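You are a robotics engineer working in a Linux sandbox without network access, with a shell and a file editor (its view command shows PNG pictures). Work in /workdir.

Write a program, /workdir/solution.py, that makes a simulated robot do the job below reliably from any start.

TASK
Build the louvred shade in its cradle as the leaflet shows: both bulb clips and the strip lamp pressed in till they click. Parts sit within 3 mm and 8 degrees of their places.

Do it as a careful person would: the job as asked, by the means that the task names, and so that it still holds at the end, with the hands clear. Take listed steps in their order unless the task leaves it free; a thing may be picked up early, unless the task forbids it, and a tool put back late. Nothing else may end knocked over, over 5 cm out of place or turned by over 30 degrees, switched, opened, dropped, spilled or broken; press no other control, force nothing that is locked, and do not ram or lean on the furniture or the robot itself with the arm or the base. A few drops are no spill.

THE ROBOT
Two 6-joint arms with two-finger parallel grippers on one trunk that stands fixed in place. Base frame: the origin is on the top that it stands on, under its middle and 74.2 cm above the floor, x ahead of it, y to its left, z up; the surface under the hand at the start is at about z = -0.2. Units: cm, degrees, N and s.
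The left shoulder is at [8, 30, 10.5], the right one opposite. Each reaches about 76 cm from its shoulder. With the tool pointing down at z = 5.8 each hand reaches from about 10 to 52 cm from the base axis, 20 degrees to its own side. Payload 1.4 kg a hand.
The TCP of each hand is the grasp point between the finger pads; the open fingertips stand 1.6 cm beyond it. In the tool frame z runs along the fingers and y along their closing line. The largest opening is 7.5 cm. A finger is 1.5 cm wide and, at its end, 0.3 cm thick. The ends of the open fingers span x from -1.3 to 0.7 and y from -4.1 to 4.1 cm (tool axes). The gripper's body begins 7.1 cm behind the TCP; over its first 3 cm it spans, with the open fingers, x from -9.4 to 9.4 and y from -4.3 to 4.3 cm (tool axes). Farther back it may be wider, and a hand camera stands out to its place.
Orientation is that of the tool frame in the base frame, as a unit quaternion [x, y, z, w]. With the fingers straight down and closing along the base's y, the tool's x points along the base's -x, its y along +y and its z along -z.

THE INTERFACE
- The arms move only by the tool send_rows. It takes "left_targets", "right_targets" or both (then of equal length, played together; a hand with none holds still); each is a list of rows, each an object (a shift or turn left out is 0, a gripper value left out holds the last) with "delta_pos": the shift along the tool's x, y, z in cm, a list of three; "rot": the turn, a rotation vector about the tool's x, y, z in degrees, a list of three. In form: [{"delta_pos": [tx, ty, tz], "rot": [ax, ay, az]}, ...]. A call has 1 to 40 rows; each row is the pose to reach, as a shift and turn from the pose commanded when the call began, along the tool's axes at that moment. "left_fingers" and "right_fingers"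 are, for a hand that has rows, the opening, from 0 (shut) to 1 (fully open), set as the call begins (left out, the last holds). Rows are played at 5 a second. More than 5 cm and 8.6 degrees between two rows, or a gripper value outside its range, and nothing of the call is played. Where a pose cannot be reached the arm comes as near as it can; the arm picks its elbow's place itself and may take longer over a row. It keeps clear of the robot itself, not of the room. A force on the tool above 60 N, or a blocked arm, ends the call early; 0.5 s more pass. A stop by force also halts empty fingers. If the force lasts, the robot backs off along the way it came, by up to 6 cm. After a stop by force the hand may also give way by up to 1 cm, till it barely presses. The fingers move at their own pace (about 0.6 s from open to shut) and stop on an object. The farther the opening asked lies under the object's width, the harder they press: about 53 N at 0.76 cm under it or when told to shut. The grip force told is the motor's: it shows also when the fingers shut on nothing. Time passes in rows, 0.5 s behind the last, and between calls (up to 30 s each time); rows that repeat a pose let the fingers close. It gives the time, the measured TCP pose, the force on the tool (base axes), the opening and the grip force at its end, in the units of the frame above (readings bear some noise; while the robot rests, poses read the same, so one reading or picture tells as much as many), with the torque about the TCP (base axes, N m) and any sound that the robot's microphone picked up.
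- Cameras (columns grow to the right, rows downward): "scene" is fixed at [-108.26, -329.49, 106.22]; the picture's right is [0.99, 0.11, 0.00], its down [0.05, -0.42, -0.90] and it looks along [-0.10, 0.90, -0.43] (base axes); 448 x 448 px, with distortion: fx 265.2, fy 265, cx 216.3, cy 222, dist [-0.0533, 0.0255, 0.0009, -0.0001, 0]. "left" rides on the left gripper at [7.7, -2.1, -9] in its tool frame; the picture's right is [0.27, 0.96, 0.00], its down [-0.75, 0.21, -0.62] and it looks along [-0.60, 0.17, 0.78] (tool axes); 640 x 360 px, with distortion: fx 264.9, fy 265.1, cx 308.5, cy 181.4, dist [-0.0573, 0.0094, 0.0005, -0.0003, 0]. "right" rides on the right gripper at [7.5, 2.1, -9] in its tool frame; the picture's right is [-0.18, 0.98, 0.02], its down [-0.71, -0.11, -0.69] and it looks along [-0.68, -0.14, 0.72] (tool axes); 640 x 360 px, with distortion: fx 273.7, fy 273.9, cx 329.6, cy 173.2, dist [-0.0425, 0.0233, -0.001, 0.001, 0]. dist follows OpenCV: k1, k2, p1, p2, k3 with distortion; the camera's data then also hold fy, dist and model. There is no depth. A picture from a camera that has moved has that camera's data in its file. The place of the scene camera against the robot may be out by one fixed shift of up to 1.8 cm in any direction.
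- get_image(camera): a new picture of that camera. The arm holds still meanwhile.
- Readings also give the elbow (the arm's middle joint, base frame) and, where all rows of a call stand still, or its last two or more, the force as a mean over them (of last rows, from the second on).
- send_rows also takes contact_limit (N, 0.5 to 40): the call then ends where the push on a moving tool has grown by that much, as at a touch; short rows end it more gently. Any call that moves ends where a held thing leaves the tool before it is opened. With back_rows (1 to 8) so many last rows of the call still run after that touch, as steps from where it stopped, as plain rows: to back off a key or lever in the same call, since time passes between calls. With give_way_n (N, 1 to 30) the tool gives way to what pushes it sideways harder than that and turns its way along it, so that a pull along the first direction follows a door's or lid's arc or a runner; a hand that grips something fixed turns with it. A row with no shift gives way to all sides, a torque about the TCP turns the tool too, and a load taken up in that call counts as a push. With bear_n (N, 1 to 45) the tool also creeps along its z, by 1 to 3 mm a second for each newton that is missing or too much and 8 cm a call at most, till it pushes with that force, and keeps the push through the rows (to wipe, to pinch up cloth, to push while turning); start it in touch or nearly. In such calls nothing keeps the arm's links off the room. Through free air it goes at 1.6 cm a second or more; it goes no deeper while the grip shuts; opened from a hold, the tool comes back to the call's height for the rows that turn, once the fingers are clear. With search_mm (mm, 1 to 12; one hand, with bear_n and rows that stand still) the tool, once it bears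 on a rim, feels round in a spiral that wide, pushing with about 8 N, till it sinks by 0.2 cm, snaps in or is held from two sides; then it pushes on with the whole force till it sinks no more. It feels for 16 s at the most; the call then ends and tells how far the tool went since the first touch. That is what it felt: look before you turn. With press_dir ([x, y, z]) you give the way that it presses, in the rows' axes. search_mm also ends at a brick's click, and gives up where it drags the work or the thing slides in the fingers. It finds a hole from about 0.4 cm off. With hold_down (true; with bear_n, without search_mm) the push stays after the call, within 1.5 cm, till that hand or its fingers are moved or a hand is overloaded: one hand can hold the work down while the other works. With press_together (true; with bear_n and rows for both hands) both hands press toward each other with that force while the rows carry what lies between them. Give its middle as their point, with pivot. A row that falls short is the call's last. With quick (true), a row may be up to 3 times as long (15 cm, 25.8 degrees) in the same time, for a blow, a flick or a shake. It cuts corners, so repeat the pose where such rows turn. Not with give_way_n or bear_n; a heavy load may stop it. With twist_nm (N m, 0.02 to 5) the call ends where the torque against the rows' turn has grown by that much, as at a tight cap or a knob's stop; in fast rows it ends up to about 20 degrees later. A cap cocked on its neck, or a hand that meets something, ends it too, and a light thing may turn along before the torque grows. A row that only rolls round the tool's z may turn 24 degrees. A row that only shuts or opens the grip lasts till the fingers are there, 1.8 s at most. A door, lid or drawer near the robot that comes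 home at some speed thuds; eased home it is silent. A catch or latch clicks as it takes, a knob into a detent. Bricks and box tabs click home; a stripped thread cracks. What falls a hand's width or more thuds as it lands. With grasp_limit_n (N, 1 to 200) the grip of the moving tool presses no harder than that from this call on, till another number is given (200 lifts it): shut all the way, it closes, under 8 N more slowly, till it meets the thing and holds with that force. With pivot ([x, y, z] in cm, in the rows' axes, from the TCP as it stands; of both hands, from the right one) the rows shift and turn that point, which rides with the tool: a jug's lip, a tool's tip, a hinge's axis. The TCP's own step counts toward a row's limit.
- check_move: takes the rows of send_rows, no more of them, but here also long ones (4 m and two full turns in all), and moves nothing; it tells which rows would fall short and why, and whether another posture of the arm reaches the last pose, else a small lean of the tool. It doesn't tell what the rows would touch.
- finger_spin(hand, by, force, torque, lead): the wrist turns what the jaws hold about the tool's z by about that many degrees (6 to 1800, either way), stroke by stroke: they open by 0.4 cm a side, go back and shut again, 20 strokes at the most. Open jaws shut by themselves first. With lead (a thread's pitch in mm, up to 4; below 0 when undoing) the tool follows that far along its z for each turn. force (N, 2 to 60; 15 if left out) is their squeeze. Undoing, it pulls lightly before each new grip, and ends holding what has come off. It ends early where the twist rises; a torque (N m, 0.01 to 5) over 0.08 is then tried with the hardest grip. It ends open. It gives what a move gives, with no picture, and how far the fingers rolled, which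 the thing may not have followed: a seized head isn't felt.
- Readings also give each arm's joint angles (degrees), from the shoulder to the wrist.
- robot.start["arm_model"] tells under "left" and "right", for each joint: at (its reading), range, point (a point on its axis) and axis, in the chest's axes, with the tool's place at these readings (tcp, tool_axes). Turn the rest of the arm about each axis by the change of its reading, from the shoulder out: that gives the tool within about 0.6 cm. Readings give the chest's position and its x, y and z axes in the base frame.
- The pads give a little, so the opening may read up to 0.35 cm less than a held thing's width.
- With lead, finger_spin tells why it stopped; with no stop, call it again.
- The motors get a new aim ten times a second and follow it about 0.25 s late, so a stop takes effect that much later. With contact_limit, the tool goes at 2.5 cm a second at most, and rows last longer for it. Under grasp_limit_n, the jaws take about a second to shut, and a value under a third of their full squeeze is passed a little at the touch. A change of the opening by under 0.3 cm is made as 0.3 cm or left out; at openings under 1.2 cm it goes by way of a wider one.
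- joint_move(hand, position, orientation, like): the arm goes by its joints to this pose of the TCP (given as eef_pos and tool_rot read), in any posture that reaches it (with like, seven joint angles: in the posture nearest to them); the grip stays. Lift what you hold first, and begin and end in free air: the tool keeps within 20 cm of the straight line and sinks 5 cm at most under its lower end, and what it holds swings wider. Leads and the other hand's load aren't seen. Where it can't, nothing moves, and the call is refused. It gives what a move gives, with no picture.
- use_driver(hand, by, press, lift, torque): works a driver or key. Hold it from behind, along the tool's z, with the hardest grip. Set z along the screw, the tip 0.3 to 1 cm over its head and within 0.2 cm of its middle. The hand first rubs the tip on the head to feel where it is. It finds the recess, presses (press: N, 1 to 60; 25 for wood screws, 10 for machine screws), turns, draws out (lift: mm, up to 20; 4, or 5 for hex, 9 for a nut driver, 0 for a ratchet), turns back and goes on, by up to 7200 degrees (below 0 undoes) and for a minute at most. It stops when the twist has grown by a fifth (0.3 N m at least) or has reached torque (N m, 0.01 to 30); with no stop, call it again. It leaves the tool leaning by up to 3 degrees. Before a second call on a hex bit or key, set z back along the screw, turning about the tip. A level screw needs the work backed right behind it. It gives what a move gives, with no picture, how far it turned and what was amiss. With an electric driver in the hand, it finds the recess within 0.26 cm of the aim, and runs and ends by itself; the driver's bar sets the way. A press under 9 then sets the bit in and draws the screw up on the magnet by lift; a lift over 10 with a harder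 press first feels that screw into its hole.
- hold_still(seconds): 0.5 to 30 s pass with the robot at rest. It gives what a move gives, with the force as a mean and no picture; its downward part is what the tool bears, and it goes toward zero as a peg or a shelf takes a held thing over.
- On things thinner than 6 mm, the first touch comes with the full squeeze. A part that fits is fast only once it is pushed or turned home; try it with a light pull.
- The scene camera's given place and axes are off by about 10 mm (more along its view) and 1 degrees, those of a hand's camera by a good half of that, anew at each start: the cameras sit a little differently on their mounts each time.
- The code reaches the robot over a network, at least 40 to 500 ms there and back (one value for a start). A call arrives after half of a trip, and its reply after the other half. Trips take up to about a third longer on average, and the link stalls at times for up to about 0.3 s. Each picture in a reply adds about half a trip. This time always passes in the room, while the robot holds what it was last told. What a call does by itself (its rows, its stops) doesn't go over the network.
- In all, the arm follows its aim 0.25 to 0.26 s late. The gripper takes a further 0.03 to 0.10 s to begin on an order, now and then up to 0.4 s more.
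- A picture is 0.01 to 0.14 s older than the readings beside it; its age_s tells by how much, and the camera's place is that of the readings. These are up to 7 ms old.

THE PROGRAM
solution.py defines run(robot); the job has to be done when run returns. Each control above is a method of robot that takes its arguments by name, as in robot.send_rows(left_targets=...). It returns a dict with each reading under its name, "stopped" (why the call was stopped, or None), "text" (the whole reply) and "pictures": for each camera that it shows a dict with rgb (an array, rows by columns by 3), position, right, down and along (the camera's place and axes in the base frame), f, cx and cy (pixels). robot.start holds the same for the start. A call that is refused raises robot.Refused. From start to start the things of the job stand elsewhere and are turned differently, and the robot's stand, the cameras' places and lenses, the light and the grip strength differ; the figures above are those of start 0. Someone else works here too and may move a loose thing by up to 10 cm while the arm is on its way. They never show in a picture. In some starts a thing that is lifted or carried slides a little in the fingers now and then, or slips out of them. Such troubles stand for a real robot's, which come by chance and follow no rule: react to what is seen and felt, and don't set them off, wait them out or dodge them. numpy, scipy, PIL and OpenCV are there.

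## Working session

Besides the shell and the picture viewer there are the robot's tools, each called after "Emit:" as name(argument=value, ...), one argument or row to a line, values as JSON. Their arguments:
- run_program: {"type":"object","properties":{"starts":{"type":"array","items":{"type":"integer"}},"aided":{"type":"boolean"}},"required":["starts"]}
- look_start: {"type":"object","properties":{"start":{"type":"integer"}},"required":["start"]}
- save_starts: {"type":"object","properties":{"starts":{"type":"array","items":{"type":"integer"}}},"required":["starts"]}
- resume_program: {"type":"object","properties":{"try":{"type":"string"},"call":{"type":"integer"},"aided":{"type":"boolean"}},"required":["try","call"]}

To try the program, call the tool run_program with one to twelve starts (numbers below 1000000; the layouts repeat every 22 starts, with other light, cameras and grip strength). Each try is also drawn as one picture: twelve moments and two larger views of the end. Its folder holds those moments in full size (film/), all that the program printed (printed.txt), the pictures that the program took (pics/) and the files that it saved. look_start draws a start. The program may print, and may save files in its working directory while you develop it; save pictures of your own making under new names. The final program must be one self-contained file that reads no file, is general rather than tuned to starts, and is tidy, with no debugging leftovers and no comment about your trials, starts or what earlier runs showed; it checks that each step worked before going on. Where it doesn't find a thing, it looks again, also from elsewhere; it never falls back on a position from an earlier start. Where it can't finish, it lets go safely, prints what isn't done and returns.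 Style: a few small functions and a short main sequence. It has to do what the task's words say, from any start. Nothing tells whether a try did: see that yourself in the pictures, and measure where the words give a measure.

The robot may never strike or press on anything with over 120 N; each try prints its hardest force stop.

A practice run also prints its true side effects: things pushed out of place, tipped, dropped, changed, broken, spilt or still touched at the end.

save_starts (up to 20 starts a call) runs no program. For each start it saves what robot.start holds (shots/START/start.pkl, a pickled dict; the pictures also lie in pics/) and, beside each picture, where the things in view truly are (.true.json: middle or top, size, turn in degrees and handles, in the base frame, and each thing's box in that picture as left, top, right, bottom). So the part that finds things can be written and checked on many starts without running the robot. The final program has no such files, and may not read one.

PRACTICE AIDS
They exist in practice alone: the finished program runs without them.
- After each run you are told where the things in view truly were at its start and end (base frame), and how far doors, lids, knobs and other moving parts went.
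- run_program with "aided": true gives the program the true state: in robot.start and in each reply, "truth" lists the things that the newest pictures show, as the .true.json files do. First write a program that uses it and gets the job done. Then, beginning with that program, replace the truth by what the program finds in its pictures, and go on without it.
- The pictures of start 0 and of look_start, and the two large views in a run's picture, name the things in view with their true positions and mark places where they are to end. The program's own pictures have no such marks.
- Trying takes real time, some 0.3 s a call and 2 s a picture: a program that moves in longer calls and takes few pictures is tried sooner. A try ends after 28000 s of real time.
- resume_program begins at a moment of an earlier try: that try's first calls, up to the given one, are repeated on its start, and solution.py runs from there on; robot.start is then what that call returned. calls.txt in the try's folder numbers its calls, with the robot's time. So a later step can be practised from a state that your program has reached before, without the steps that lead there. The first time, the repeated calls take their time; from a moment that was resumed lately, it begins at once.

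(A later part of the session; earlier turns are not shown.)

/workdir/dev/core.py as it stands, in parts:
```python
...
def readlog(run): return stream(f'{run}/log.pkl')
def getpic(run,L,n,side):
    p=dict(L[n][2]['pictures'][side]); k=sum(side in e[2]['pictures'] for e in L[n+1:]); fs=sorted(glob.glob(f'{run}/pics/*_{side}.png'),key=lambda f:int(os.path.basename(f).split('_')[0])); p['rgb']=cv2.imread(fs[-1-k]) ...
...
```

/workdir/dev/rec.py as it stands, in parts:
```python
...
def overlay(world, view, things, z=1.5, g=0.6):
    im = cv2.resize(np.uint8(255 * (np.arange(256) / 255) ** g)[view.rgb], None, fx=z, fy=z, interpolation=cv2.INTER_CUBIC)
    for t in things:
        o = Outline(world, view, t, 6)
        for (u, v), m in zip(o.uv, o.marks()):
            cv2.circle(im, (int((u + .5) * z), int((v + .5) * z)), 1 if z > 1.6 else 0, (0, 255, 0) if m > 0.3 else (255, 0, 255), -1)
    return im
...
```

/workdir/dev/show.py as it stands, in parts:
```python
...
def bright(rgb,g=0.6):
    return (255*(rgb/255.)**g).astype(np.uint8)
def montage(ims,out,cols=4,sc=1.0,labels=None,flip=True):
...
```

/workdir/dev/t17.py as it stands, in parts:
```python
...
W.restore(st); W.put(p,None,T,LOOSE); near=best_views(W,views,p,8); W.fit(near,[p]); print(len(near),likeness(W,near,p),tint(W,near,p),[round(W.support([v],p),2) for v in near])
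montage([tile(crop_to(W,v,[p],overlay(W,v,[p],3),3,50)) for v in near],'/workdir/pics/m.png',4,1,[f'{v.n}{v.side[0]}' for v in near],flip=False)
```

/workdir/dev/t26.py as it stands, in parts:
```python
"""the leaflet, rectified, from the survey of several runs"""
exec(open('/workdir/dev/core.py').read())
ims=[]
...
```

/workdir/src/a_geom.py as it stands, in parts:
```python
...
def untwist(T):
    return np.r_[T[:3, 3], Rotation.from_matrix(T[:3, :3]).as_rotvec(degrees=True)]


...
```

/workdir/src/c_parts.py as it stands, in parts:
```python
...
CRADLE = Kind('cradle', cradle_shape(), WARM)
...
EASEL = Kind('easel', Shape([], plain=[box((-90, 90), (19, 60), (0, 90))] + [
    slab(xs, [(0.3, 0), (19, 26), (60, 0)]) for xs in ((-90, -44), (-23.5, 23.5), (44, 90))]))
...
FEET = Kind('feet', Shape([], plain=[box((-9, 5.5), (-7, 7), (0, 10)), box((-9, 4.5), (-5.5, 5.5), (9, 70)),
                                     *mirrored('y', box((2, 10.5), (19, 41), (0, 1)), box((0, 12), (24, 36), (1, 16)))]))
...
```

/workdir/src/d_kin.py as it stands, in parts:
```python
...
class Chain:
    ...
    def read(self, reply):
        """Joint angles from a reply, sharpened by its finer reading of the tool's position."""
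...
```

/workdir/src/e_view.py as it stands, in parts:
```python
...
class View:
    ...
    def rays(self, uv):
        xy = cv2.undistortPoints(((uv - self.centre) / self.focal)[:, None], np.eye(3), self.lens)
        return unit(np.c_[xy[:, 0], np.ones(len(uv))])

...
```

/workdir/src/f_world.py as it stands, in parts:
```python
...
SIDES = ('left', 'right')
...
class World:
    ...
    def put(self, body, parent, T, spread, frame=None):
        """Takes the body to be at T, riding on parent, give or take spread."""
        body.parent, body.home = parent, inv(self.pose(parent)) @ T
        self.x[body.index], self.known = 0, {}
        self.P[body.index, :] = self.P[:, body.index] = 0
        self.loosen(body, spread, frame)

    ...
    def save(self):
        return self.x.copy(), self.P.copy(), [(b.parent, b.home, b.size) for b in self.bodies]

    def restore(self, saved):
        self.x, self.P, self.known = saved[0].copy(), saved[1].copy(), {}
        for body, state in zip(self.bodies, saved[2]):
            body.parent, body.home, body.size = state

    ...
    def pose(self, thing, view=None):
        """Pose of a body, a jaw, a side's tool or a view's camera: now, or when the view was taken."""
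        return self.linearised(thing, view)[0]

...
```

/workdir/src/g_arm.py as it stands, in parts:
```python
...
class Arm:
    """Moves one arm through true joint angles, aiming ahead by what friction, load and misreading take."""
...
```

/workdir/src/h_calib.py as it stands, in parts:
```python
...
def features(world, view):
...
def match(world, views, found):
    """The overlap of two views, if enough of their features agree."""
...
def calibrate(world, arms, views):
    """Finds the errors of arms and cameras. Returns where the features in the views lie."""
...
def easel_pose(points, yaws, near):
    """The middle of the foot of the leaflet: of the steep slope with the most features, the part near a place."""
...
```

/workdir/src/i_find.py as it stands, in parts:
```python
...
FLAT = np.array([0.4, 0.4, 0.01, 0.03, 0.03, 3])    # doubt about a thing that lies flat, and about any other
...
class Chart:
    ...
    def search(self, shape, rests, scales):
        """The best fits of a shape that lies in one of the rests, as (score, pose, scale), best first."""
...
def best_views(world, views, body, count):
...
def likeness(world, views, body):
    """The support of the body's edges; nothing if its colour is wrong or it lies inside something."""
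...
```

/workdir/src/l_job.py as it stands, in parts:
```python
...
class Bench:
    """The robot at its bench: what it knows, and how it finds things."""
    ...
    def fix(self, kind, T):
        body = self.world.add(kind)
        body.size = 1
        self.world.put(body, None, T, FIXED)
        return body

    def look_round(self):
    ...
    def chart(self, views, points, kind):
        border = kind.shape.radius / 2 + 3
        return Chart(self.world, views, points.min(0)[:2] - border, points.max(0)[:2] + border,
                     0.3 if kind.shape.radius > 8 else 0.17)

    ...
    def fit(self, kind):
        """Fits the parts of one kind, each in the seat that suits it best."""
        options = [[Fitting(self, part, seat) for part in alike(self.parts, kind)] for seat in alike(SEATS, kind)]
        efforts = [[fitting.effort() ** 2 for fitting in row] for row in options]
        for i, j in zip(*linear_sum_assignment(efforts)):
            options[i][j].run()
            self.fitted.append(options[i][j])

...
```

Emit:
run_program(
  starts=[41,44,48,50,52,58],
  aided=true,
)

```text
start 41: the program ran to its end; ended at 1309 s after 620 calls; force stops 0; side effects: none; picture: runs/025_start41/film.png
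truly, at the start (base frame, cm): slotted trough middle [29.9, 22.5, 2.0], turned 2.0 degrees; brass louvre middle [35.8, -28.4, 1.1], turned 3.0 degrees; brass louvre middle [38.9, -28.2, 1.1], turned 3.0 degrees; brass louvre middle [42.0, -28.1, 1.1], turned 3.0 degrees; brass louvre middle [44.8, -28.0, 1.1], turned 3.0 degrees; brass louvre middle [48.0, -27.8, 1.1], turned 3.0 degrees; brass louvre middle [50.9, -27.7, 1.1], turned 3.0 degrees; walnut end cheek middle [32.8, -28.5, 2.9], turned 3.0 degrees; walnut end cheek middle [54.0, -27.6, 2.9], turned 3.0 degrees; bulb clip middle [49.5, -17.8, 0.1], turned 158.0 degrees; strip lamp middle [50.3, -0.7, 1.5], turned -87.0 degrees; dimmer packet middle [34.8, -42.6, 0.6], turned 25.0 degrees; white spares box inner wall middle [34.5, -55.4, -0.6], turned to 0.0 degrees (shut 90.0, open 0.0); white spares box wall top middle [34.4, -58.0, -0.6], turned to 0.0 degrees (shut 90.0, open 0.0); white spares box front wall middle [34.3, -60.7, -0.6], turned to -0.0 degrees (shut 90.0, open 0.0); white spares box left front ear middle [47.3, -60.9, -0.6], turned to -0.0 degrees (shut 90.0, open 0.0)
truly, at the end (base frame, cm): slotted trough middle [38.8, -4.3, 3.2], turned -87.0 degrees; reflector strip middle [38.8, -4.3, 1.4], turned 93.0 degrees; brass louvre middle [38.9, -9.2, 5.8], turned 93.0 degrees; brass louvre middle [38.8, -5.9, 5.8], turned -87.0 degrees; brass louvre middle [38.6, -2.7, 5.8], turned -87.0 degrees; brass louvre middle [39.1, -12.4, 5.8], turned 93.0 degrees; brass louvre middle [38.4, 3.8, 5.8], turned 92.0 degrees; brass louvre middle [38.6, 0.6, 5.8], turned 93.0 degrees; walnut end cheek middle [38.2, 8.9, 4.2], turned 93.0 degrees; walnut end cheek middle [39.4, -17.5, 4.2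], turned 93.0 degrees; bulb clip middle [38.3, 6.8, 2.4], turned 93.0 degrees; bulb clip middle [39.3, -15.4, 2.4], turned 94.0 degrees; strip lamp middle [38.8, -4.3, 2.9], turned -88.0 degrees; dimmer packet middle [34.8, -42.6, 0.6], turned 25.0 degrees; white spares box inner wall middle [34.5, -55.4, -0.6], turned to 0.0 degrees (shut 90.0, open 0.0); white spares box wall top middle [34.4, -58.0, -0.6], turned to 0.0 degrees (shut 90.0, open 0.0)
truly, parts that move: white spares box inner wall turns from 90 (shut) to 0 (open) degrees: 0 at the start, 0 to 0 on the way, 0 at the end; white spares box wall top turns from 90 (shut) to 0 (open) degrees: 0 at the start, 0 to 0 on the way, 0 at the end; white spares box front wall turns from 90 (shut) to 0 (open) degrees: -0 at the start, -0 to -0 on the way, -0 at the end; white spares box left front ear turns from 90 (shut) to 0 (open) degrees: -0 at the start, -0 to -0 on the way, -0 at the end; white spares box right side turns from 90 (shut) to 0 (open) degrees: 0 at the start, 0 to 0 on the way, 0 at the end; white spares box right front ear turns from 90 (shut) to 0 (open) degrees: -0 at the start, -0 to -0 on the way, -0 at the end; white spares box right back ear turns from 90 (shut) to 0 (open) degrees: 0 at the start, 0 to 0 on the way, 0 at the end
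The shade is built.

start 44: the program ran to its end; ended at 994 s after 535 calls; force stops 0; side effects: none; picture: runs/025_start44/film.png
truly, at the start (base frame, cm): slotted trough middle [27.1, 20.4, 2.5], turned 53.0 degrees; brass louvre middle [34.6, -26.3, 1.6], turned 5.0 degrees; brass louvre middle [37.6, -26.0, 1.6], turned 5.0 degrees; brass louvre middle [40.6, -25.8, 1.6], turned 5.0 degrees; brass louvre middle [43.5, -25.5, 1.6], turned 5.0 degrees; brass louvre middle [46.4, -25.3, 1.6], turned 5.0 degrees; brass louvre middle [49.2, -25.1, 1.6], turned 5.0 degrees; walnut end cheek middle [31.7, -26.5, 3.4], turned 5.0 degrees; walnut end cheek middle [52.2, -24.8, 3.4], turned 5.0 degrees; bulb clip middle [39.5, -36.1, 0.6], turned 39.0 degrees; strip lamp middle [47.8, 1.9, 1.9], turned -85.0 degrees; dimmer packet middle [29.0, -39.8, 1.1], turned -47.0 degrees; white spares box inner wall middle [41.5, -52.7, -0.1], turned to 0.0 degrees (shut 90.0, open 0.0); white spares box wall top middle [40.6, -55.2, -0.1], turned to 0.0 degrees (shut 90.0, open 0.0); white spares box right front ear middle [27.6, -52.9, -0.1], turned to -0.0 degrees (shut 90.0, open 0.0); white spares box front wall middle [39.7, -57.7, -0.1], turned to -0.0 degrees (shut 90.0, open 0.0)
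truly, at the end (base frame, cm): slotted trough middle [36.5, -2.1, 3.7], turned -86.0 degrees; brass louvre middle [36.4, -0.6, 6.2], turned -86.0 degrees; brass louvre middle [36.8, -6.8, 6.2], turned 94.0 degrees; brass louvre middle [36.5, -3.7, 6.2], turned 95.0 degrees; brass louvre middle [37.0, -9.9, 6.2], turned 95.0 degrees; brass louvre middle [35.8, 5.6, 6.2], turned 94.0 degrees; brass louvre middle [36.1, 2.5, 6.2], turned 95.0 degrees; walnut end cheek middle [35.5, 10.6, 4.5], turned -86.0 degrees; walnut end cheek middle [37.4, -14.9, 4.5], turned 94.0 degrees; dimmer packet middle [29.0, -39.8, 1.1], turned -47.0 degrees; white spares box right front ear middle [27.6, -52.9, -0.1], turned to -0.0 degrees (shut 90.0, open 0.0); white spares box inner wall middle [41.5, -52.7, -0.1], turned to 0.0 degrees (shut 90.0, open 0.0); white spares box wall top middle [40.6, -55.2, -0.1], turned to 0.0 degrees (shut 90.0, open 0.0); white spares box right side middle [24.3, -61.5, -0.1], turned to 0.0 degrees (shut 90.0, open 0.0); white spares box front wall middle [39.7, -57.7, -0.1], turned to -0.0 degrees (shut 90.0, open 0.0); white spares box middle [36.4, -66.1, -0.1], turned 159.0 degrees
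truly, parts that move: white spares box inner wall turns from 90 (shut) to 0 (open) degrees: 0 at the start, 0 to 0 on the way, 0 at the end; white spares box wall top turns from 90 (shut) to 0 (open) degrees: 0 at the start, 0 to 0 on the way, 0 at the end; white spares box right front ear turns from 90 (shut) to 0 (open) degrees: -0 at the start, -0 to -0 on the way, -0 at the end; white spares box front wall turns from 90 (shut) to 0 (open) degrees: -0 at the start, -0 to -0 on the way, -0 at the end; white spares box right side turns from 90 (shut) to 0 (open) degrees: 0 at the start, 0 to 0 on the way, 0 at the end; white spares box back wall turns from 90 (shut) to 0 (open) degrees: -0 at the start, -0 to -0 on the way, -0 at the end; white spares box right back ear turns from 90 (shut) to 0 (open) degrees: 0 at the start, 0 to 0 on the way, 0 at the end; white spares box left front ear turns from 90 (shut) to 0 (open) degrees: -0 at the start, -0 to -0 on the way, -0 at the end
The shade is built.

start 48: the program ran to its end; ended at 983 s after 526 calls; force stops 0; side effects: none; picture: runs/025_start48/film.png
truly, at the start (base frame, cm): slotted trough middle [23.7, 25.2, 2.9], turned 94.0 degrees; brass louvre middle [35.2, -29.2, 1.9], turned 3.0 degrees; brass louvre middle [38.5, -29.0, 1.9], turned 3.0 degrees; brass louvre middle [41.5, -28.8, 1.9], turned 3.0 degrees; brass louvre middle [44.6, -28.6, 1.9], turned 3.0 degrees; brass louvre middle [47.8, -28.5, 1.9], turned 3.0 degrees; brass louvre middle [50.9, -28.3, 1.9], turned 3.0 degrees; walnut end cheek middle [32.1, -29.4, 3.8], turned 3.0 degrees; walnut end cheek middle [54.1, -28.1, 3.8], turned 3.0 degrees; strip lamp middle [45.3, 3.6, 1.2], turned -84.0 degrees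; dimmer packet middle [38.5, -43.9, 1.3], turned -9.0 degrees; white spares box inner wall middle [40.4, -54.7, 0.1], turned to 0.0 degrees (shut 90.0, open 0.0); white spares box wall top middle [40.4, -57.4, 0.1], turned to 0.0 degrees (shut 90.0, open 0.0); white spares box front wall middle [40.4, -60.0, 0.1], turned to -0.0 degrees (shut 90.0, open 0.0); white spares box left front ear middle [53.4, -59.9, 0.1], turned to -0.0 degrees (shut 90.0, open 0.0); leaflet middle [64.0, 2.1, 13.2], turned -87.0 degrees
truly, at the end (base frame, cm): slotted trough middle [38.2, -4.9, 4.1], turned 93.0 degrees; reflector strip middle [38.1, -4.9, 2.2], turned 93.0 degrees; brass louvre middle [38.0, -3.2, 6.8], turned -87.0 degrees; brass louvre middle [38.2, -6.6, 6.8], turned -87.0 degrees; brass louvre middle [38.4, -9.9, 6.8], turned -87.0 degrees; brass louvre middle [38.6, -13.3, 6.8], turned 93.0 degrees; brass louvre middle [37.6, 3.5, 6.8], turned 94.0 degrees; brass louvre middle [37.8, 0.1, 6.8], turned 93.0 degrees; walnut end cheek middle [37.3, 8.8, 5.1], turned -87.0 degrees; walnut end cheek middle [38.9, -18.6, 5.1], turned 93.0 degrees; bulb clip middle [37.5, 6.6, 3.2], turned -86.0 degrees; bulb clip middle [38.8, -16.4, 3.2], turned -87.0 degrees; strip lamp middle [38.2, -4.9, 3.8], turned 94.0 degrees; dimmer packet middle [38.5, -43.9, 1.3], turned -9.0 degrees; white spares box right front ear middle [27.4, -59.8, 0.1], turned to -0.0 degrees (shut 90.0, open 0.0); white spares box inner wall middle [40.4, -54.7, 0.1], turned to 0.0 degrees (shut 90.0, open 0.0)
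truly, parts that move: white spares box inner wall turns from 90 (shut) to 0 (open) degrees: 0 at the start, 0 to 0 on the way, 0 at the end; white spares box wall top turns from 90 (shut) to 0 (open) degrees: 0 at the start, 0 to 0 on the way, 0 at the end; white spares box front wall turns from 90 (shut) to 0 (open) degrees: -0 at the start, -0 to -0 on the way, -0 at the end; white spares box left front ear turns from 90 (shut) to 0 (open) degrees: -0 at the start, -0 to -0 on the way, -0 at the end; white spares box right side turns from 90 (shut) to 0 (open) degrees: 0 at the start, 0 to 0 on the way, 0 at the end; white spares box right front ear turns from 90 (shut) to 0 (open) degrees: -0 at the start, -0 to -0 on the way, -0 at the end; white spares box left side turns from 90 (shut) to 0 (open) degrees: 0 at the start, 0 to 0 on the way, 0 at the end
The shade is built.

start 50: the program ran to its end; ended at 1212 s after 612 calls; force stops 0; side effects: none; picture: runs/025_start50/film.png
truly, at the start (base frame, cm): slotted trough middle [28.0, 25.2, 2.7], turned 8.0 degrees; reflector strip middle [18.9, -4.2, 0.4], turned 118.0 degrees; brass louvre middle [34.7, -24.5, 1.6], turned 7.0 degrees; brass louvre middle [37.9, -24.1, 1.6], turned 7.0 degrees; brass louvre middle [41.2, -23.8, 1.6], turned 7.0 degrees; brass louvre middle [44.4, -23.4, 1.6], turned 7.0 degrees; brass louvre middle [47.8, -23.0, 1.6], turned 7.0 degrees; brass louvre middle [50.8, -22.6, 1.6], turned 7.0 degrees; walnut end cheek middle [31.6, -24.9, 3.6], turned 7.0 degrees; walnut end cheek middle [54.2, -22.2, 3.6], turned 7.0 degrees; strip lamp middle [47.4, 7.0, 2.0], turned -83.0 degrees; dimmer packet middle [41.0, -42.0, 1.1], turned -37.0 degrees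; white spares box inner wall middle [38.8, -50.3, -0.2], turned to 0.0 degrees (shut 90.0, open 0.0); white spares box wall top middle [38.6, -52.9, -0.2], turned to 0.0 degrees (shut 90.0, open 0.0); white spares box front wall middle [38.4, -55.6, -0.2], turned to -0.0 degrees (shut 90.0, open 0.0); leaflet middle [61.5, 5.8, 12.9], turned -83.0 degrees
truly, at the end (base frame, cm): slotted trough middle [36.7, -0.1, 4.0], turned -83.0 degrees; brass louvre middle [37.2, -5.4, 6.7], turned 97.0 degrees; brass louvre middle [36.8, -1.8, 6.7], turned 97.0 degrees; brass louvre middle [37.6, -8.8, 6.7], turned 97.0 degrees; brass louvre middle [36.4, 1.5, 6.7], turned 97.0 degrees; brass louvre middle [36.0, 5.0, 6.7], turned 97.0 degrees; brass louvre middle [35.6, 8.4, 6.7], turned 97.0 degrees; walnut end cheek middle [35.0, 13.9, 4.9], turned -83.0 degrees; walnut end cheek middle [38.4, -14.2, 4.9], turned 97.0 degrees; dimmer packet middle [41.0, -42.0, 1.1], turned -37.0 degrees; white spares box inner wall middle [38.8, -50.3, -0.2], turned to 0.0 degrees (shut 90.0, open 0.0); white spares box wall top middle [38.6, -52.9, -0.2], turned to 0.0 degrees (shut 90.0, open 0.0); white spares box front wall middle [38.4, -55.6, -0.2], turned to -0.0 degrees (shut 90.0, open 0.0); white spares box right side middle [24.8, -63.7, -0.2], turned to 0.0 degrees (shut 90.0, open 0.0); white spares box middle [37.8, -64.6, -0.2], turned 176.0 degrees; white spares box left front ear middle [51.4, -56.3, -0.2], turned to -0.0 degrees (shut 90.0, open 0.0)
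truly, parts that move: white spares box inner wall turns from 90 (shut) to 0 (open) degrees: 0 at the start, 0 to 0 on the way, 0 at the end; white spares box wall top turns from 90 (shut) to 0 (open) degrees: 0 at the start, 0 to 0 on the way, 0 at the end; white spares box front wall turns from 90 (shut) to 0 (open) degrees: -0 at the start, -0 to -0 on the way, -0 at the end; white spares box left front ear turns from 90 (shut) to 0 (open) degrees: -0 at the start, -0 to -0 on the way, -0 at the end; white spares box right side turns from 90 (shut) to 0 (open) degrees: 0 at the start, 0 to 0 on the way, 0 at the end; white spares box right front ear turns from 90 (shut) to 0 (open) degrees: -0 at the start, -0 to -0 on the way, -0 at the end; white spares box left side turns from 90 (shut) to 0 (open) degrees: 0 at the start, 0 to 0 on the way, 0 at the end; white spares box back wall turns from 90 (shut) to 0 (open) degrees: -0 at the start, -0 to -0 on the way, -0 at the end
The shade is built.

start 52: the program ran to its end; ended at 1326 s after 626 calls; force stops 0; side effects: none; picture: runs/025_start52/film.png
truly, at the start (base frame, cm): slotted trough middle [33.8, 19.8, 2.3], turned -139.0 degrees; brass louvre middle [33.9, -29.0, 1.3], turned 0.0 degrees; brass louvre middle [37.1, -29.1, 1.3], turned 0.0 degrees; brass louvre middle [40.2, -29.1, 1.3], turned 0.0 degrees; brass louvre middle [43.1, -29.1, 1.3], turned 0.0 degrees; brass louvre middle [46.3, -29.1, 1.3], turned 0.0 degrees; brass louvre middle [49.2, -29.1, 1.3], turned 0.0 degrees; walnut end cheek middle [30.9, -29.0, 3.2], turned 0.0 degrees; walnut end cheek middle [52.3, -29.1, 3.2], turned 0.0 degrees; bulb clip middle [45.9, -3.2, 0.4], turned -135.0 degrees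; strip lamp middle [49.8, -2.1, 1.7], turned -90.0 degrees; dimmer packet middle [36.5, -43.4, 0.8], turned -47.0 degrees; white spares box inner wall middle [37.9, -56.0, -0.4], turned to 0.0 degrees (shut 90.0, open 0.0); white spares box wall top middle [36.9, -58.4, -0.4], turned to 0.0 degrees (shut 90.0, open 0.0); white spares box front wall middle [35.9, -60.9, -0.4], turned to -0.0 degrees (shut 90.0, open 0.0); leaflet middle [64.2, -3.0, 12.7], turned -89.0 degrees
truly, at the end (base frame, cm): slotted trough middle [38.3, -5.0, 3.5], turned 90.0 degrees; reflector strip middle [38.3, -5.1, 1.7], turned -90.0 degrees; brass louvre middle [38.2, -9.9, 6.1], turned 90.0 degrees; brass louvre middle [38.3, -6.6, 6.1], turned 90.0 degrees; brass louvre middle [38.2, -13.2, 6.1], turned 90.0 degrees; brass louvre middle [38.2, -0.1, 6.1], turned 90.0 degrees; brass louvre middle [38.2, -3.3, 6.1], turned 90.0 degrees; brass louvre middle [38.3, 3.1, 6.1], turned 90.0 degrees; walnut end cheek middle [38.3, 8.4, 4.4], turned -90.0 degrees; walnut end cheek middle [38.3, -18.4, 4.4], turned 90.0 degrees; bulb clip middle [38.2, -16.2, 2.6], turned -90.0 degrees; bulb clip middle [38.3, 6.2, 2.6], turned 90.0 degrees; strip lamp middle [38.3, -5.0, 3.2], turned -90.0 degrees; dimmer packet middle [36.5, -43.4, 0.8], turned -47.0 degrees; white spares box inner wall middle [37.9, -56.0, -0.4], turned to 0.0 degrees (shut 90.0, open 0.0); white spares box wall top middle [36.9, -58.4, -0.4], turned to 0.0 degrees (shut 90.0, open 0.0)
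truly, parts that move: white spares box inner wall turns from 90 (shut) to 0 (open) degrees: 0 at the start, 0 to 0 on the way, 0 at the end; white spares box wall top turns from 90 (shut) to 0 (open) degrees: 0 at the start, 0 to 0 on the way, 0 at the end; white spares box front wall turns from 90 (shut) to 0 (open) degrees: -0 at the start, -0 to -0 on the way, -0 at the end; white spares box right side turns from 90 (shut) to 0 (open) degrees: 0 at the start, 0 to 0 on the way, 0 at the end; white spares box right front ear turns from 90 (shut) to 0 (open) degrees: -0 at the start, -0 to -0 on the way, -0 at the end; white spares box left side turns from 90 (shut) to 0 (open) degrees: 0 at the start, 0 to 0 on the way, 0 at the end; white spares box back wall turns from 90 (shut) to 0 (open) degrees: -0 at the start, -0 to -0 on the way, -0 at the end; white spares box left front ear turns from 90 (shut) to 0 (open) degrees: -0 at the start, -0 to -0 on the way, -0 at the end
The shade is built.

start 58: the program ran to its end; ended at 293 s after 108 calls; force stops 0; side effects: none; picture: runs/025_start58/film.png
truly, at the start (base frame, cm): slotted trough middle [32.6, 66.0, 2.0], turned 174.0 degrees; reflector strip middle [31.7, 44.4, -0.3], turned 89.0 degrees; brass louvre middle [37.8, 9.4, 1.0], turned -5.0 degrees; brass louvre middle [40.9, 9.2, 1.0], turned -5.0 degrees; brass louvre middle [43.9, 8.9, 1.0], turned -5.0 degrees; brass louvre middle [47.0, 8.7, 1.0], turned -5.0 degrees; brass louvre middle [50.2, 8.4, 1.0], turned -5.0 degrees; walnut end cheek middle [31.4, 10.0, 2.9], turned -5.0 degrees; walnut end cheek middle [53.4, 8.1, 2.9], turned -5.0 degrees; strip lamp middle [52.8, 35.3, 1.4], turned -95.0 degrees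; white spares box left side middle [39.1, -32.4, -0.8], turned to 0.0 degrees (shut 90.0, open 0.0); white spares box left front ear middle [38.1, -23.2, -0.8], turned to -0.0 degrees (shut 90.0, open 0.0); white spares box left back ear middle [40.0, -41.3, -0.8], turned to 0.0 degrees (shut 90.0, open 0.0); white spares box middle [26.1, -33.7, -0.8], turned -174.0 degrees; white spares box front wall middle [25.2, -24.7, -0.8], turned to -0.0 degrees (shut 90.0, open 0.0); leaflet middle [60.4, -38.6, 12.3], turned -95.0 degrees
truly, at the end (base frame, cm): slotted trough middle [32.6, 66.0, 2.0], turned 174.0 degrees; reflector strip middle [31.7, 44.4, -0.3], turned 89.0 degrees; brass louvre middle [34.5, 9.7, 1.0], turned -5.0 degrees; brass louvre middle [37.8, 9.4, 1.0], turned -5.0 degrees; brass louvre middle [40.9, 9.2, 1.0], turned -5.0 degrees; brass louvre middle [43.9, 8.9, 1.0], turned -5.0 degrees; brass louvre middle [47.0, 8.7, 1.0], turned -5.0 degrees; brass louvre middle [50.2, 8.4, 1.0], turned -5.0 degrees; walnut end cheek middle [31.4, 10.0, 2.9], turned -5.0 degrees; walnut end cheek middle [53.4, 8.1, 2.9], turned -5.0 degrees; bulb clip middle [16.3, 24.0, 0.0], turned -47.0 degrees; bulb clip middle [23.5, 30.7, 0.0], turned -63.0 degrees; strip lamp middle [52.8, 35.3, 1.4], turned -95.0 degrees; white spares box middle [26.1, -33.7, -0.8], turned -174.0 degrees; white spares box right side middle [13.2, -35.0, -0.8], turned to 0.0 degrees (shut 90.0, open 0.0); white spares box front wall middle [25.2, -24.7, -0.8], turned to -0.0 degrees (shut 90.0, open 0.0)
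truly, parts that move: white spares box left side turns from 90 (shut) to 0 (open) degrees: 0 at the start, 0 to 0 on the way, 0 at the end; white spares box left front ear turns from 90 (shut) to 0 (open) degrees: -0 at the start, -0 to -0 on the way, -0 at the end; white spares box left back ear turns from 90 (shut) to 0 (open) degrees: 0 at the start, 0 to 0 on the way, 0 at the end; white spares box front wall turns from 90 (shut) to 0 (open) degrees: -0 at the start, -0 to -0 on the way, -0 at the end; white spares box back wall turns from 90 (shut) to 0 (open) degrees: -0 at the start, -0 to -0 on the way, -0 at the end; white spares box lid turns from 90 (shut) to 0 (open) degrees: 0 at the start, 0 to 0 on the way, 0 at the end; white spares box right side turns from 90 (shut) to 0 (open) degrees: 0 at the start, 0 to 0 on the way, 0 at the end; white spares box right front ear turns from 90 (shut) to 0 (open) degrees: -0 at the start, -0 to -0 on the way, -0 at the end
Stopped, because the cradle is not to be seen.
Not fitted: trough, reflector, clip, clip, lamp, cheek, cheek, louvre, louvre, louvre, louvre, louvre, louvre
```

```bash
cd /workdir && dev/l 025_start58 0 200 XXXX 30; cat src/h_calib.py; dev/q runs/025_*
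```

```text
66 find cradle .25 .27 [40.21 33.28 2.24]
66 scan 6 [.74 1.36 2.12]
79 find cradle .09 .27 [39.36 32.71 2.27]
79 scan 6 [1.06 1.39 2.20]
93 find cradle .10 .27 [39.39 32.41 2.28]
93 scan 6 [.60 1.21 2.01]
108 END cpu 25
# ---------------------------------------------------------------- calibration from overlapping pictures

SLOPE = np.array([0, 1, -0.73])    # across the leaflet


def beside_hand(world, view, margin):
    """Mask of the pixels that stay margin pixels clear of the camera's own hand."""
    w, h = view.size // 8
    uv = np.mgrid[:h, :w][::-1].reshape(2, -1).T * 8 + 3.5
    points = apply(world.pose(view), 30 * view.rays(np.clip(uv, 6, view.size - 7)))
    seen = world.in_sight(view, points, solids=world.jaws[view.side]).reshape(h, w).astype(np.uint8)
    return cv2.erode(cv2.resize(seen, tuple(view.size)), np.ones((2 * margin + 1,) * 2))


def features(world, view):
    grey = np.uint8(255 * (cv2.cvtColor(view.rgb, cv2.COLOR_RGB2GRAY) / 255) ** 0.6)
    sift = cv2.SIFT_create(800, contrastThreshold=0.012, edgeThreshold=8, enable_precise_upscale=True)
    keys, looks = sift.detectAndCompute(grey, beside_hand(world, view, 12))
    if len(keys) < 10:
        return None
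    return view.rays(np.array([k.pt for k in keys])), np.sqrt(looks / looks.sum(1, keepdims=True))


def match(world, views, found):
    """The overlap of two views, if enough of their features agree."""
    (a, looks_a), (b, looks_b) = found
    A, B = (world.pose(v) for v in views)
    baseline = A[:3, 3] - B[:3, 3]
    skew = cross(a @ A[:3, :3].T, baseline).astype(np.float32) @ (B[:3, :3] @ b.T).astype(np.float32)
    alike = (looks_a @ looks_b.T) * (abs(skew) < 2 + 0.15 * norm(baseline))
    i, j = np.arange(len(a)), alike.argmax(1)
    best, mutual = alike[i, j], alike.argmax(0)[j] == i
    alike[i, j] = 0
    good = mutual & (best > 0.85) & (1 - best < 0.62 * (1 - alike.max(1))) & (norm(a - b[j]) > 0.04)
    a, b = a[good], b[j[good]]
    if len(a) < 12:
        return None
    agree = cv2.findEssentialMat(a[:, :2] / a[:, 2:], b[:, :2] / b[:, 2:], np.eye(3), cv2.USAC_MAGSAC, 0.99, 0.004)[1]
    if agree is not None and agree.sum() >= max(11, 0.4 * len(a)):
        return Overlap(views, [rays[agree.ravel() > 0] for rays in (a, b)])


def calibrate(world, arms, views):
    """Finds the errors of arms and cameras. Returns where the features in the views lie."""
    found = {v: f for v in views if (f := features(world, v))}
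    overlaps = [o for pair in itertools.combinations(found, 2) if (o := match(world, pair, [found[v] for v in pair]))]
    world.adjust(views, lambda blur: overlaps, (30, 10, 3, 1))
    for arm in arms:
        own = [v for v in views if v.side == arm.side]
        world.fit(own[1:7:2], world.jaws[arm.side][:2], (8, 4, 2, 1.2))
        grey = np.median([np.median(v.rgb[beside_hand(world, v, 0) == 0], 0) for v in own], 0)
        arm.white = grey / grey.mean()
        for view in own:
            view.grey = view.grey * arm.white
    return np.vstack([meeting_points(world, o) for o in overlaps])


def meeting_points(world, overlap):
    A, B = (world.pose(v) for v in overlap.views)
    a, b, baseline = overlap.rays[0] @ A[:3, :3].T, overlap.rays[1] @ B[:3, :3].T, B[:3, 3] - A[:3, 3]
    n = cross(a, b)
    distance = np.sum(cross(baseline, b) * n, 1) / norm(n) ** 2
    return (A[:3, 3] + a * distance[:, None])[(abs(unit(n) @ baseline) < 0.2) & (norm(n) > 0.15) & (distance > 0)]


def easel_pose(points, yaws, near):
    """The middle of the foot of the leaflet: of the steep slope with the most features, the part near a place."""
    points, votes = points[points[:, 2] > 2], []
    for yaw in yaws:
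        feet = np.sort(apply(turn('z', -yaw), points) @ SLOPE)
        count = np.searchsorted(feet, feet + 0.3) - np.searchsorted(feet, feet - 0.3)
        votes.append((count.max(), yaw, feet[count.argmax()]))
    _, yaw, foot = max(votes)
    points, near = (apply(turn('z', -yaw), p) for p in (points, near))
    xs = points[(abs(points @ SLOPE - foot) < 0.6) & (abs(points[:, 0] - near[0]) < 32), 0]
    return turn('z', yaw) @ shift(np.percentile([*xs, near[0]], [3, 97]).mean(), foot)


025_start41 | r+ n1 x.04 w-.1 | r+ n1 x.03 w.0 | r- n1 x-.06 w.1 | r- n2 x.01 w.3 | r- n1 x.04 w.3 | r+ n1 x.07 w-.0 | r+ n1 x.11 w.0
025_start44 | r+ n1 x-.08 w.1 | r+ n1 x.06 w-.0 | r- n1 x.04 w-.0 | r+ n2 x0 w.3 | r+ n1 x-.02 w.1 | r+ n1 x.07 w.0
025_start48 | r+ n1 x.05 w.3 | r+ n2 x-.07 w.2 | r- n1 x-.07 w-.1 | r- n1 x-.05 w-.1 | r- n1 x.03 w.1 | r+ n1 x-.22 w-.2 | r+ n1 x.08 w.3
025_start50 | r+ n1 x.06 w.0 | r+ n1 x-.01 w.1 | r+ n1 x.08 w.0 | r+ n1 x.02 w-.1 | r+ n1 x.06 w-.0 | r+ n1 x0 w.5
025_start52 | r- n1 x.02 w.0 | r- n1 x.07 w-.0 | r- n1 x.04 w.1 | r- n1 x.08 w-.1 | r- n2 x.09 w.2 | r- n1 x.06 w-.2
025_start58
```

View /workdir/runs/025_start58/film.png

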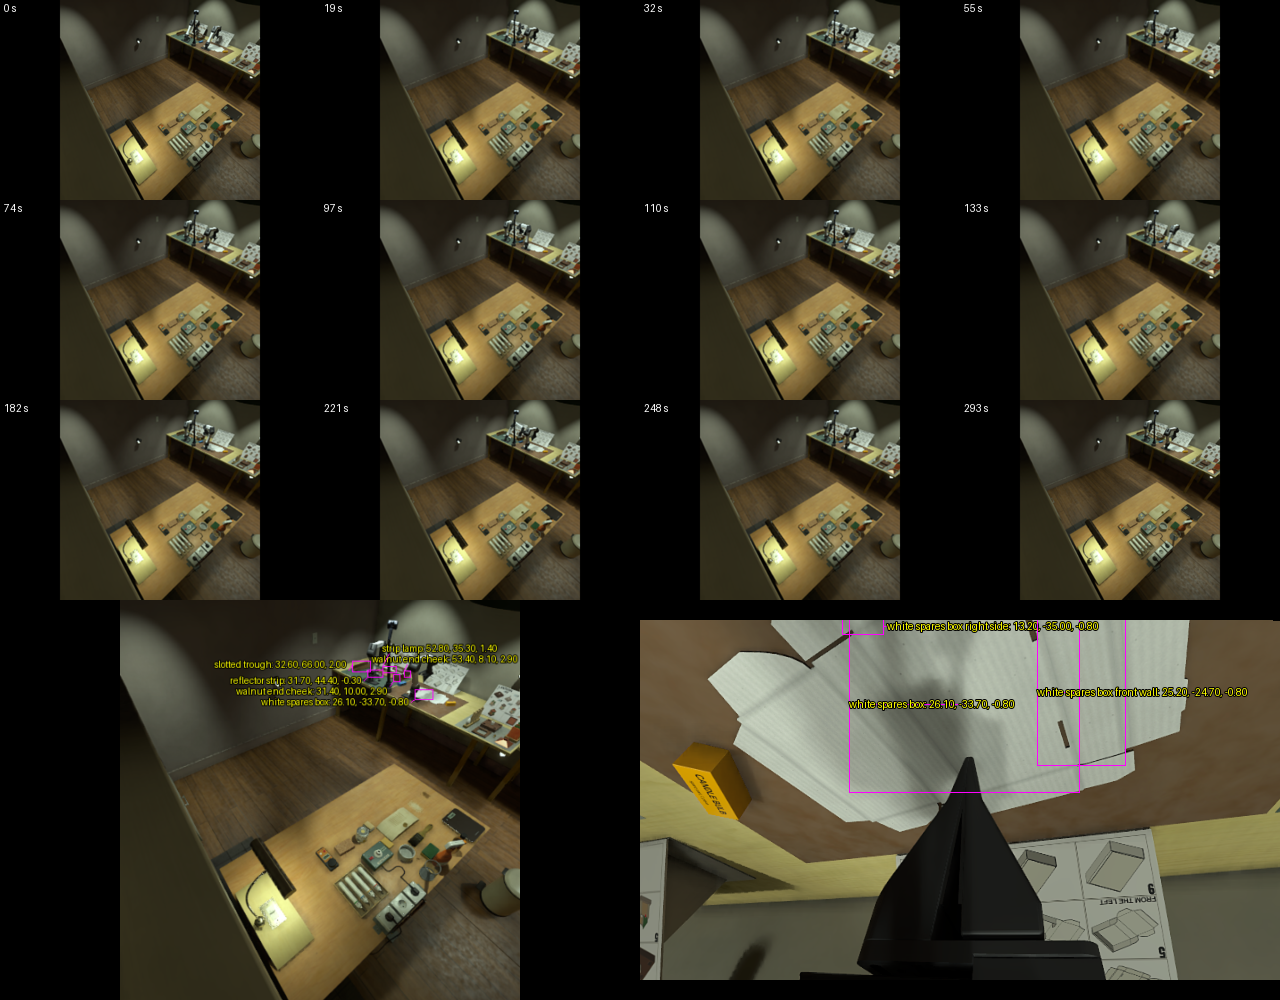

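```bash
cd /workdir && cat >> dev/core.py <<'EOF'
class Replay:
    """a robot that gives the recorded replies"""
    class Refused(Exception): pass
    def __init__(s,name): s.d='/workdir/runs/'+name; s.L=readlog(s.d); s.n=0; s.start=s.reply(0)
    def reply(s,n):
        r=dict(s.L[n][2])
        if s.L[n][0] in('start','get_image'): r['pictures']={k:getpic(s.d,s.L,n,k) for k in r['pictures'] if k in SIDES}
        return r
    def __getattr__(s,name):
        if name.startswith('__'): raise AttributeError(name)
        def call(**kw):
            s.n+=1; assert s.L[s.n][0]==name,(s.n,name,s.L[s.n][0]); return s.reply(s.n)
        return call
def first_views(name):
    Arm.look,Arm.play=_look,_play
    b=Bench(Replay(name)); return b,b.look_round()
EOF
cat > dev/t27.py <<'EOF'
exec(open('/workdir/dev/core.py').read())
b,views=first_views(sys.argv[1]); W=b.world
found = {v: f for v in views if (f := features(W, v))}
print([len(found[v][0]) if v in found else 0 for v in views])
ov=[o for pair in itertools.combinations(found, 2) if (o := match(W, pair, [found[v] for v in pair]))]
print(' '.join(f'{views.index(o.views[0])}-{views.index(o.views[1])}:{len(o.rays[0])}' for o in ov))
pts=calibrate(W,b.arms,views)
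for s in SIDES: print(s,W.x[W.errors[s]].round(2)); print(np.sqrt(np.diag(W.P))[W.errors[s]].round(2))
montage([cv2.resize(bright(v.rgb),None,fx=.55,fy=.55,interpolation=cv2.INTER_AREA) for v in views if v.side=='left'],'/workdir/pics/m.png',4,1,[i for i,v in enumerate(views) if v.side=='left'])
EOF
python dev/t27.py 025_start58 2>&1 | sed 's/  */ /g' | cut -c1-1500
```

```text
[508, 352, 580, 514, 529, 576, 664, 638, 501, 667, 630, 621, 679, 651, 503, 582, 670, 514, 493, 545, 490, 607, 600, 533, 564, 552, 614, 591, 596, 588, 628, 613]
0-2:14 0-3:15 0-10:17 1-18:17 1-25:13 2-3:36 2-6:30 2-9:23 2-10:16 2-11:14 2-15:13 2-16:23 2-19:26 3-6:26 3-9:13 3-10:21 3-11:16 3-15:11 3-16:15 3-19:36 4-8:17 4-17:12 4-18:47 4-19:14 4-21:24 4-25:16 4-31:15 5-11:15 5-15:11 5-16:15 6-9:40 6-10:38 6-11:26 6-15:15 6-16:41 7-8:25 7-14:28 7-17:13 7-22:22 7-23:11 7-24:15 7-26:14 7-27:12 7-31:16 8-16:26 8-25:13 8-31:12 9-10:36 9-11:36 9-16:44 9-19:14 10-11:55 10-15:16 10-16:33 10-19:15 11-12:25 11-16:18 12-15:19 12-16:30 13-14:18 13-15:14 13-16:22 13-27:12 13-28:28 13-29:20 13-31:14 14-22:11 14-28:19 14-29:15 14-31:11 15-16:28 15-30:28 16-19:14 16-28:15 17-19:12 17-20:11 17-21:23 17-23:12 17-26:13 17-31:13 18-21:21 18-24:15 18-25:16 19-20:17 19-23:14 19-26:13 19-28:12 20-21:21 20-26:12 20-31:13 21-24:26 21-25:24 21-26:18 21-28:12 21-31:33 22-23:23 22-26:21 22-27:14 22-29:21 22-31:11 23-30:11 24-25:50 24-26:31 24-29:14 24-31:43 25-26:42 25-31:49 26-28:31 26-29:13 26-31:23 27-28:21 27-31:17 28-29:19 28-30:15 28-31:30 29-30:17 29-31:17 30-31:33
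left [-0.07 -0. 2.11 -1.68 -1.35 0.15 0.04 0.04 0.04 0.39 0.23 0.23 0.15 0.13 0.14 0.09 0.12 0.11 0.02 -0.16 -0.01 0.31 0.4 0.85 0.29 -0.42 0.01 -0.14]
[0.27 0.18 0.62 0.59 0.06 0.08 0.03 0.01 0.02 0.11 0.11 0.14 0.03 0.08 0.08 0.05 0.06 0.05 0.2 0.15 0.19 0.01 0.01 0.01 0.05 0.04 0.04 0.01]
right [ 1.08 -0.06 1.58 -1.9 2.38 -2.8 0.05 0.06 0.05 0.31 0.37 0.18 0.12 0.13 0.13 0.09 0.16 0.05 -0.02 0.16 0.01 0.43 0. 0.05 -0.95 0.34 -0.47 -0.12]
[0.27 0.17 0.59 0.57 0.06 0.09 0.03 0.01 0.01 0.11 0.11 0.14 0.03 0.08 0.08 0.05 0.06 0.05 0.2 0.15 0.19 0.01 0.01 0.01 0.06 0.05 0.04 0.01]
```

View /workdir/pics/m.png

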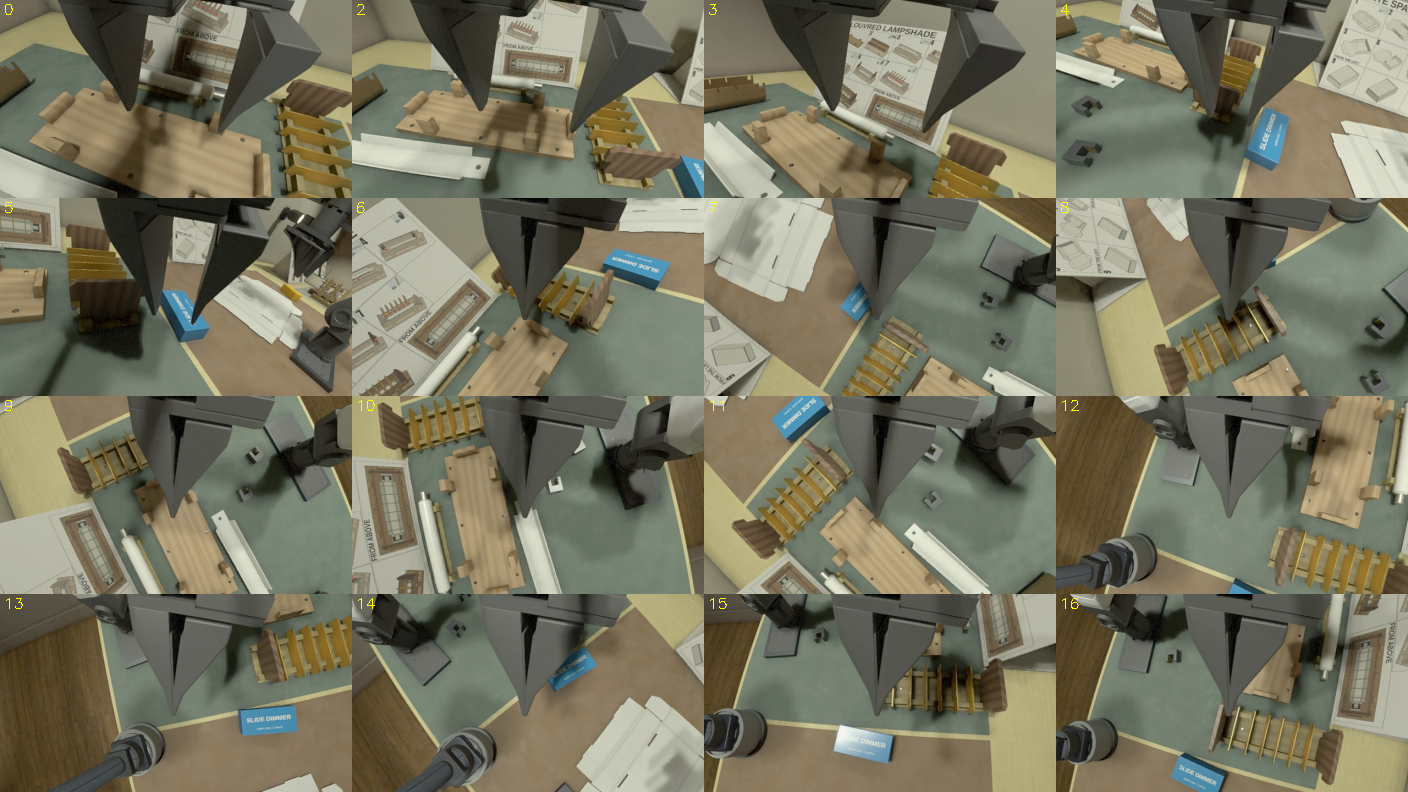

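```bash
cd /workdir && cat > dev/t27.py <<'EOF'
exec(open('/workdir/dev/core.py').read())
b,views=first_views(sys.argv[1]); W=b.world
pts=calibrate(W,b.arms,views)
near=pts[(abs(pts[:,2])<3)&(pts[:,0]>10)&(pts[:,0]<60)]; print(np.histogram(near[:,2],np.arange(-3,3.1,.3))[0])
for lo,hi in((-70,-20),(-20,15),(15,70)): print(lo,np.histogram(near[(near[:,1]>lo)&(near[:,1]<hi),2],np.arange(-3,3.1,.3))[0])
easel = b.fix(EASEL, easel_pose(pts, range(-180, 1), np.median(pts, 0))); b.fix(FEET, np.eye(4)); print(untwist(W.pose(easel)))
g=b.chart(views,b.area,CRADLE).search(CRADLE.shape, CRADLE.rests, (0.94, 0.98, 1.02, 1.06))
for s,T,k in g[:6]: print(round(s,2),untwist(T),k)
W.x[0]=g[0][2]; st=W.save()
for s,T,k in g[:3][::-1]:
    W.restore(st); W.put(b.cradle,None,T,FLAT); nv=best_views(W,views,b.cradle,7); W.fit(nv,[b.cradle]); print(likeness(W,nv,b.cradle),W.scale,untwist(W.pose(b.cradle)),untwist(W.pose(W.stand)))
montage([overlay(W,v,[b.cradle],1) for v in nv[-4:]],'/workdir/pics/m.png',2,1,[views.index(v) for v in nv[-4:]])
EOF
python dev/t27.py 025_start58 2>&1 | sed 's/  */ /g' | cut -c1-300
```

```text
[ 10 34 22 41 145 87 52 40 34 22 12 20 100 153 66 59 71 44 41 16]
-70 [ 1 0 4 23 109 48 12 14 12 8 3 5 12 9 6 2 13 3 0 0]
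-20 [ 8 32 17 11 33 24 14 9 11 6 3 4 77 120 19 10 11 1 3 1]
15 [ 1 2 1 7 3 15 26 17 11 8 6 11 11 24 41 47 47 40 38 15]
[ 54.18 0.76 0. -0. -0. -95. ]
0.12 [39.83 33.03 0. 0. 0. 84.42] 0.94
0.09 [38.33 15.03 0. 0. 0. 84.42] 1.02
0.08 [38.93 20.73 0. 0. 0. 84.42] 1.02
0.08 [38.63 16.23 0. 0. 0. 84.42] 1.02
0.08 [39.23 23.13 0. 0. 0. 84.42] 1.06
0.08 [31.43 9.93 0. 0. 0. 74.77] 0.98
0.04060883898913104 0.9618081794901143 [38.89 20.84 0. -0. 0. 84.63] [ 0. -0. 0.38 0.9 -0.12 -0. ]
0.08261867002712825 0.981564618895101 [38.39 14.93 -0. -0. -0. 84.91] [-0. 0. 0.99 -0. 0.15 0. ]
0.26411106346934055 0.9980180202916443 [40.24 33.16 -0. -0. 0. 85.44] [-0. -0. 0.76 0.71 -0.43 0. ]
```

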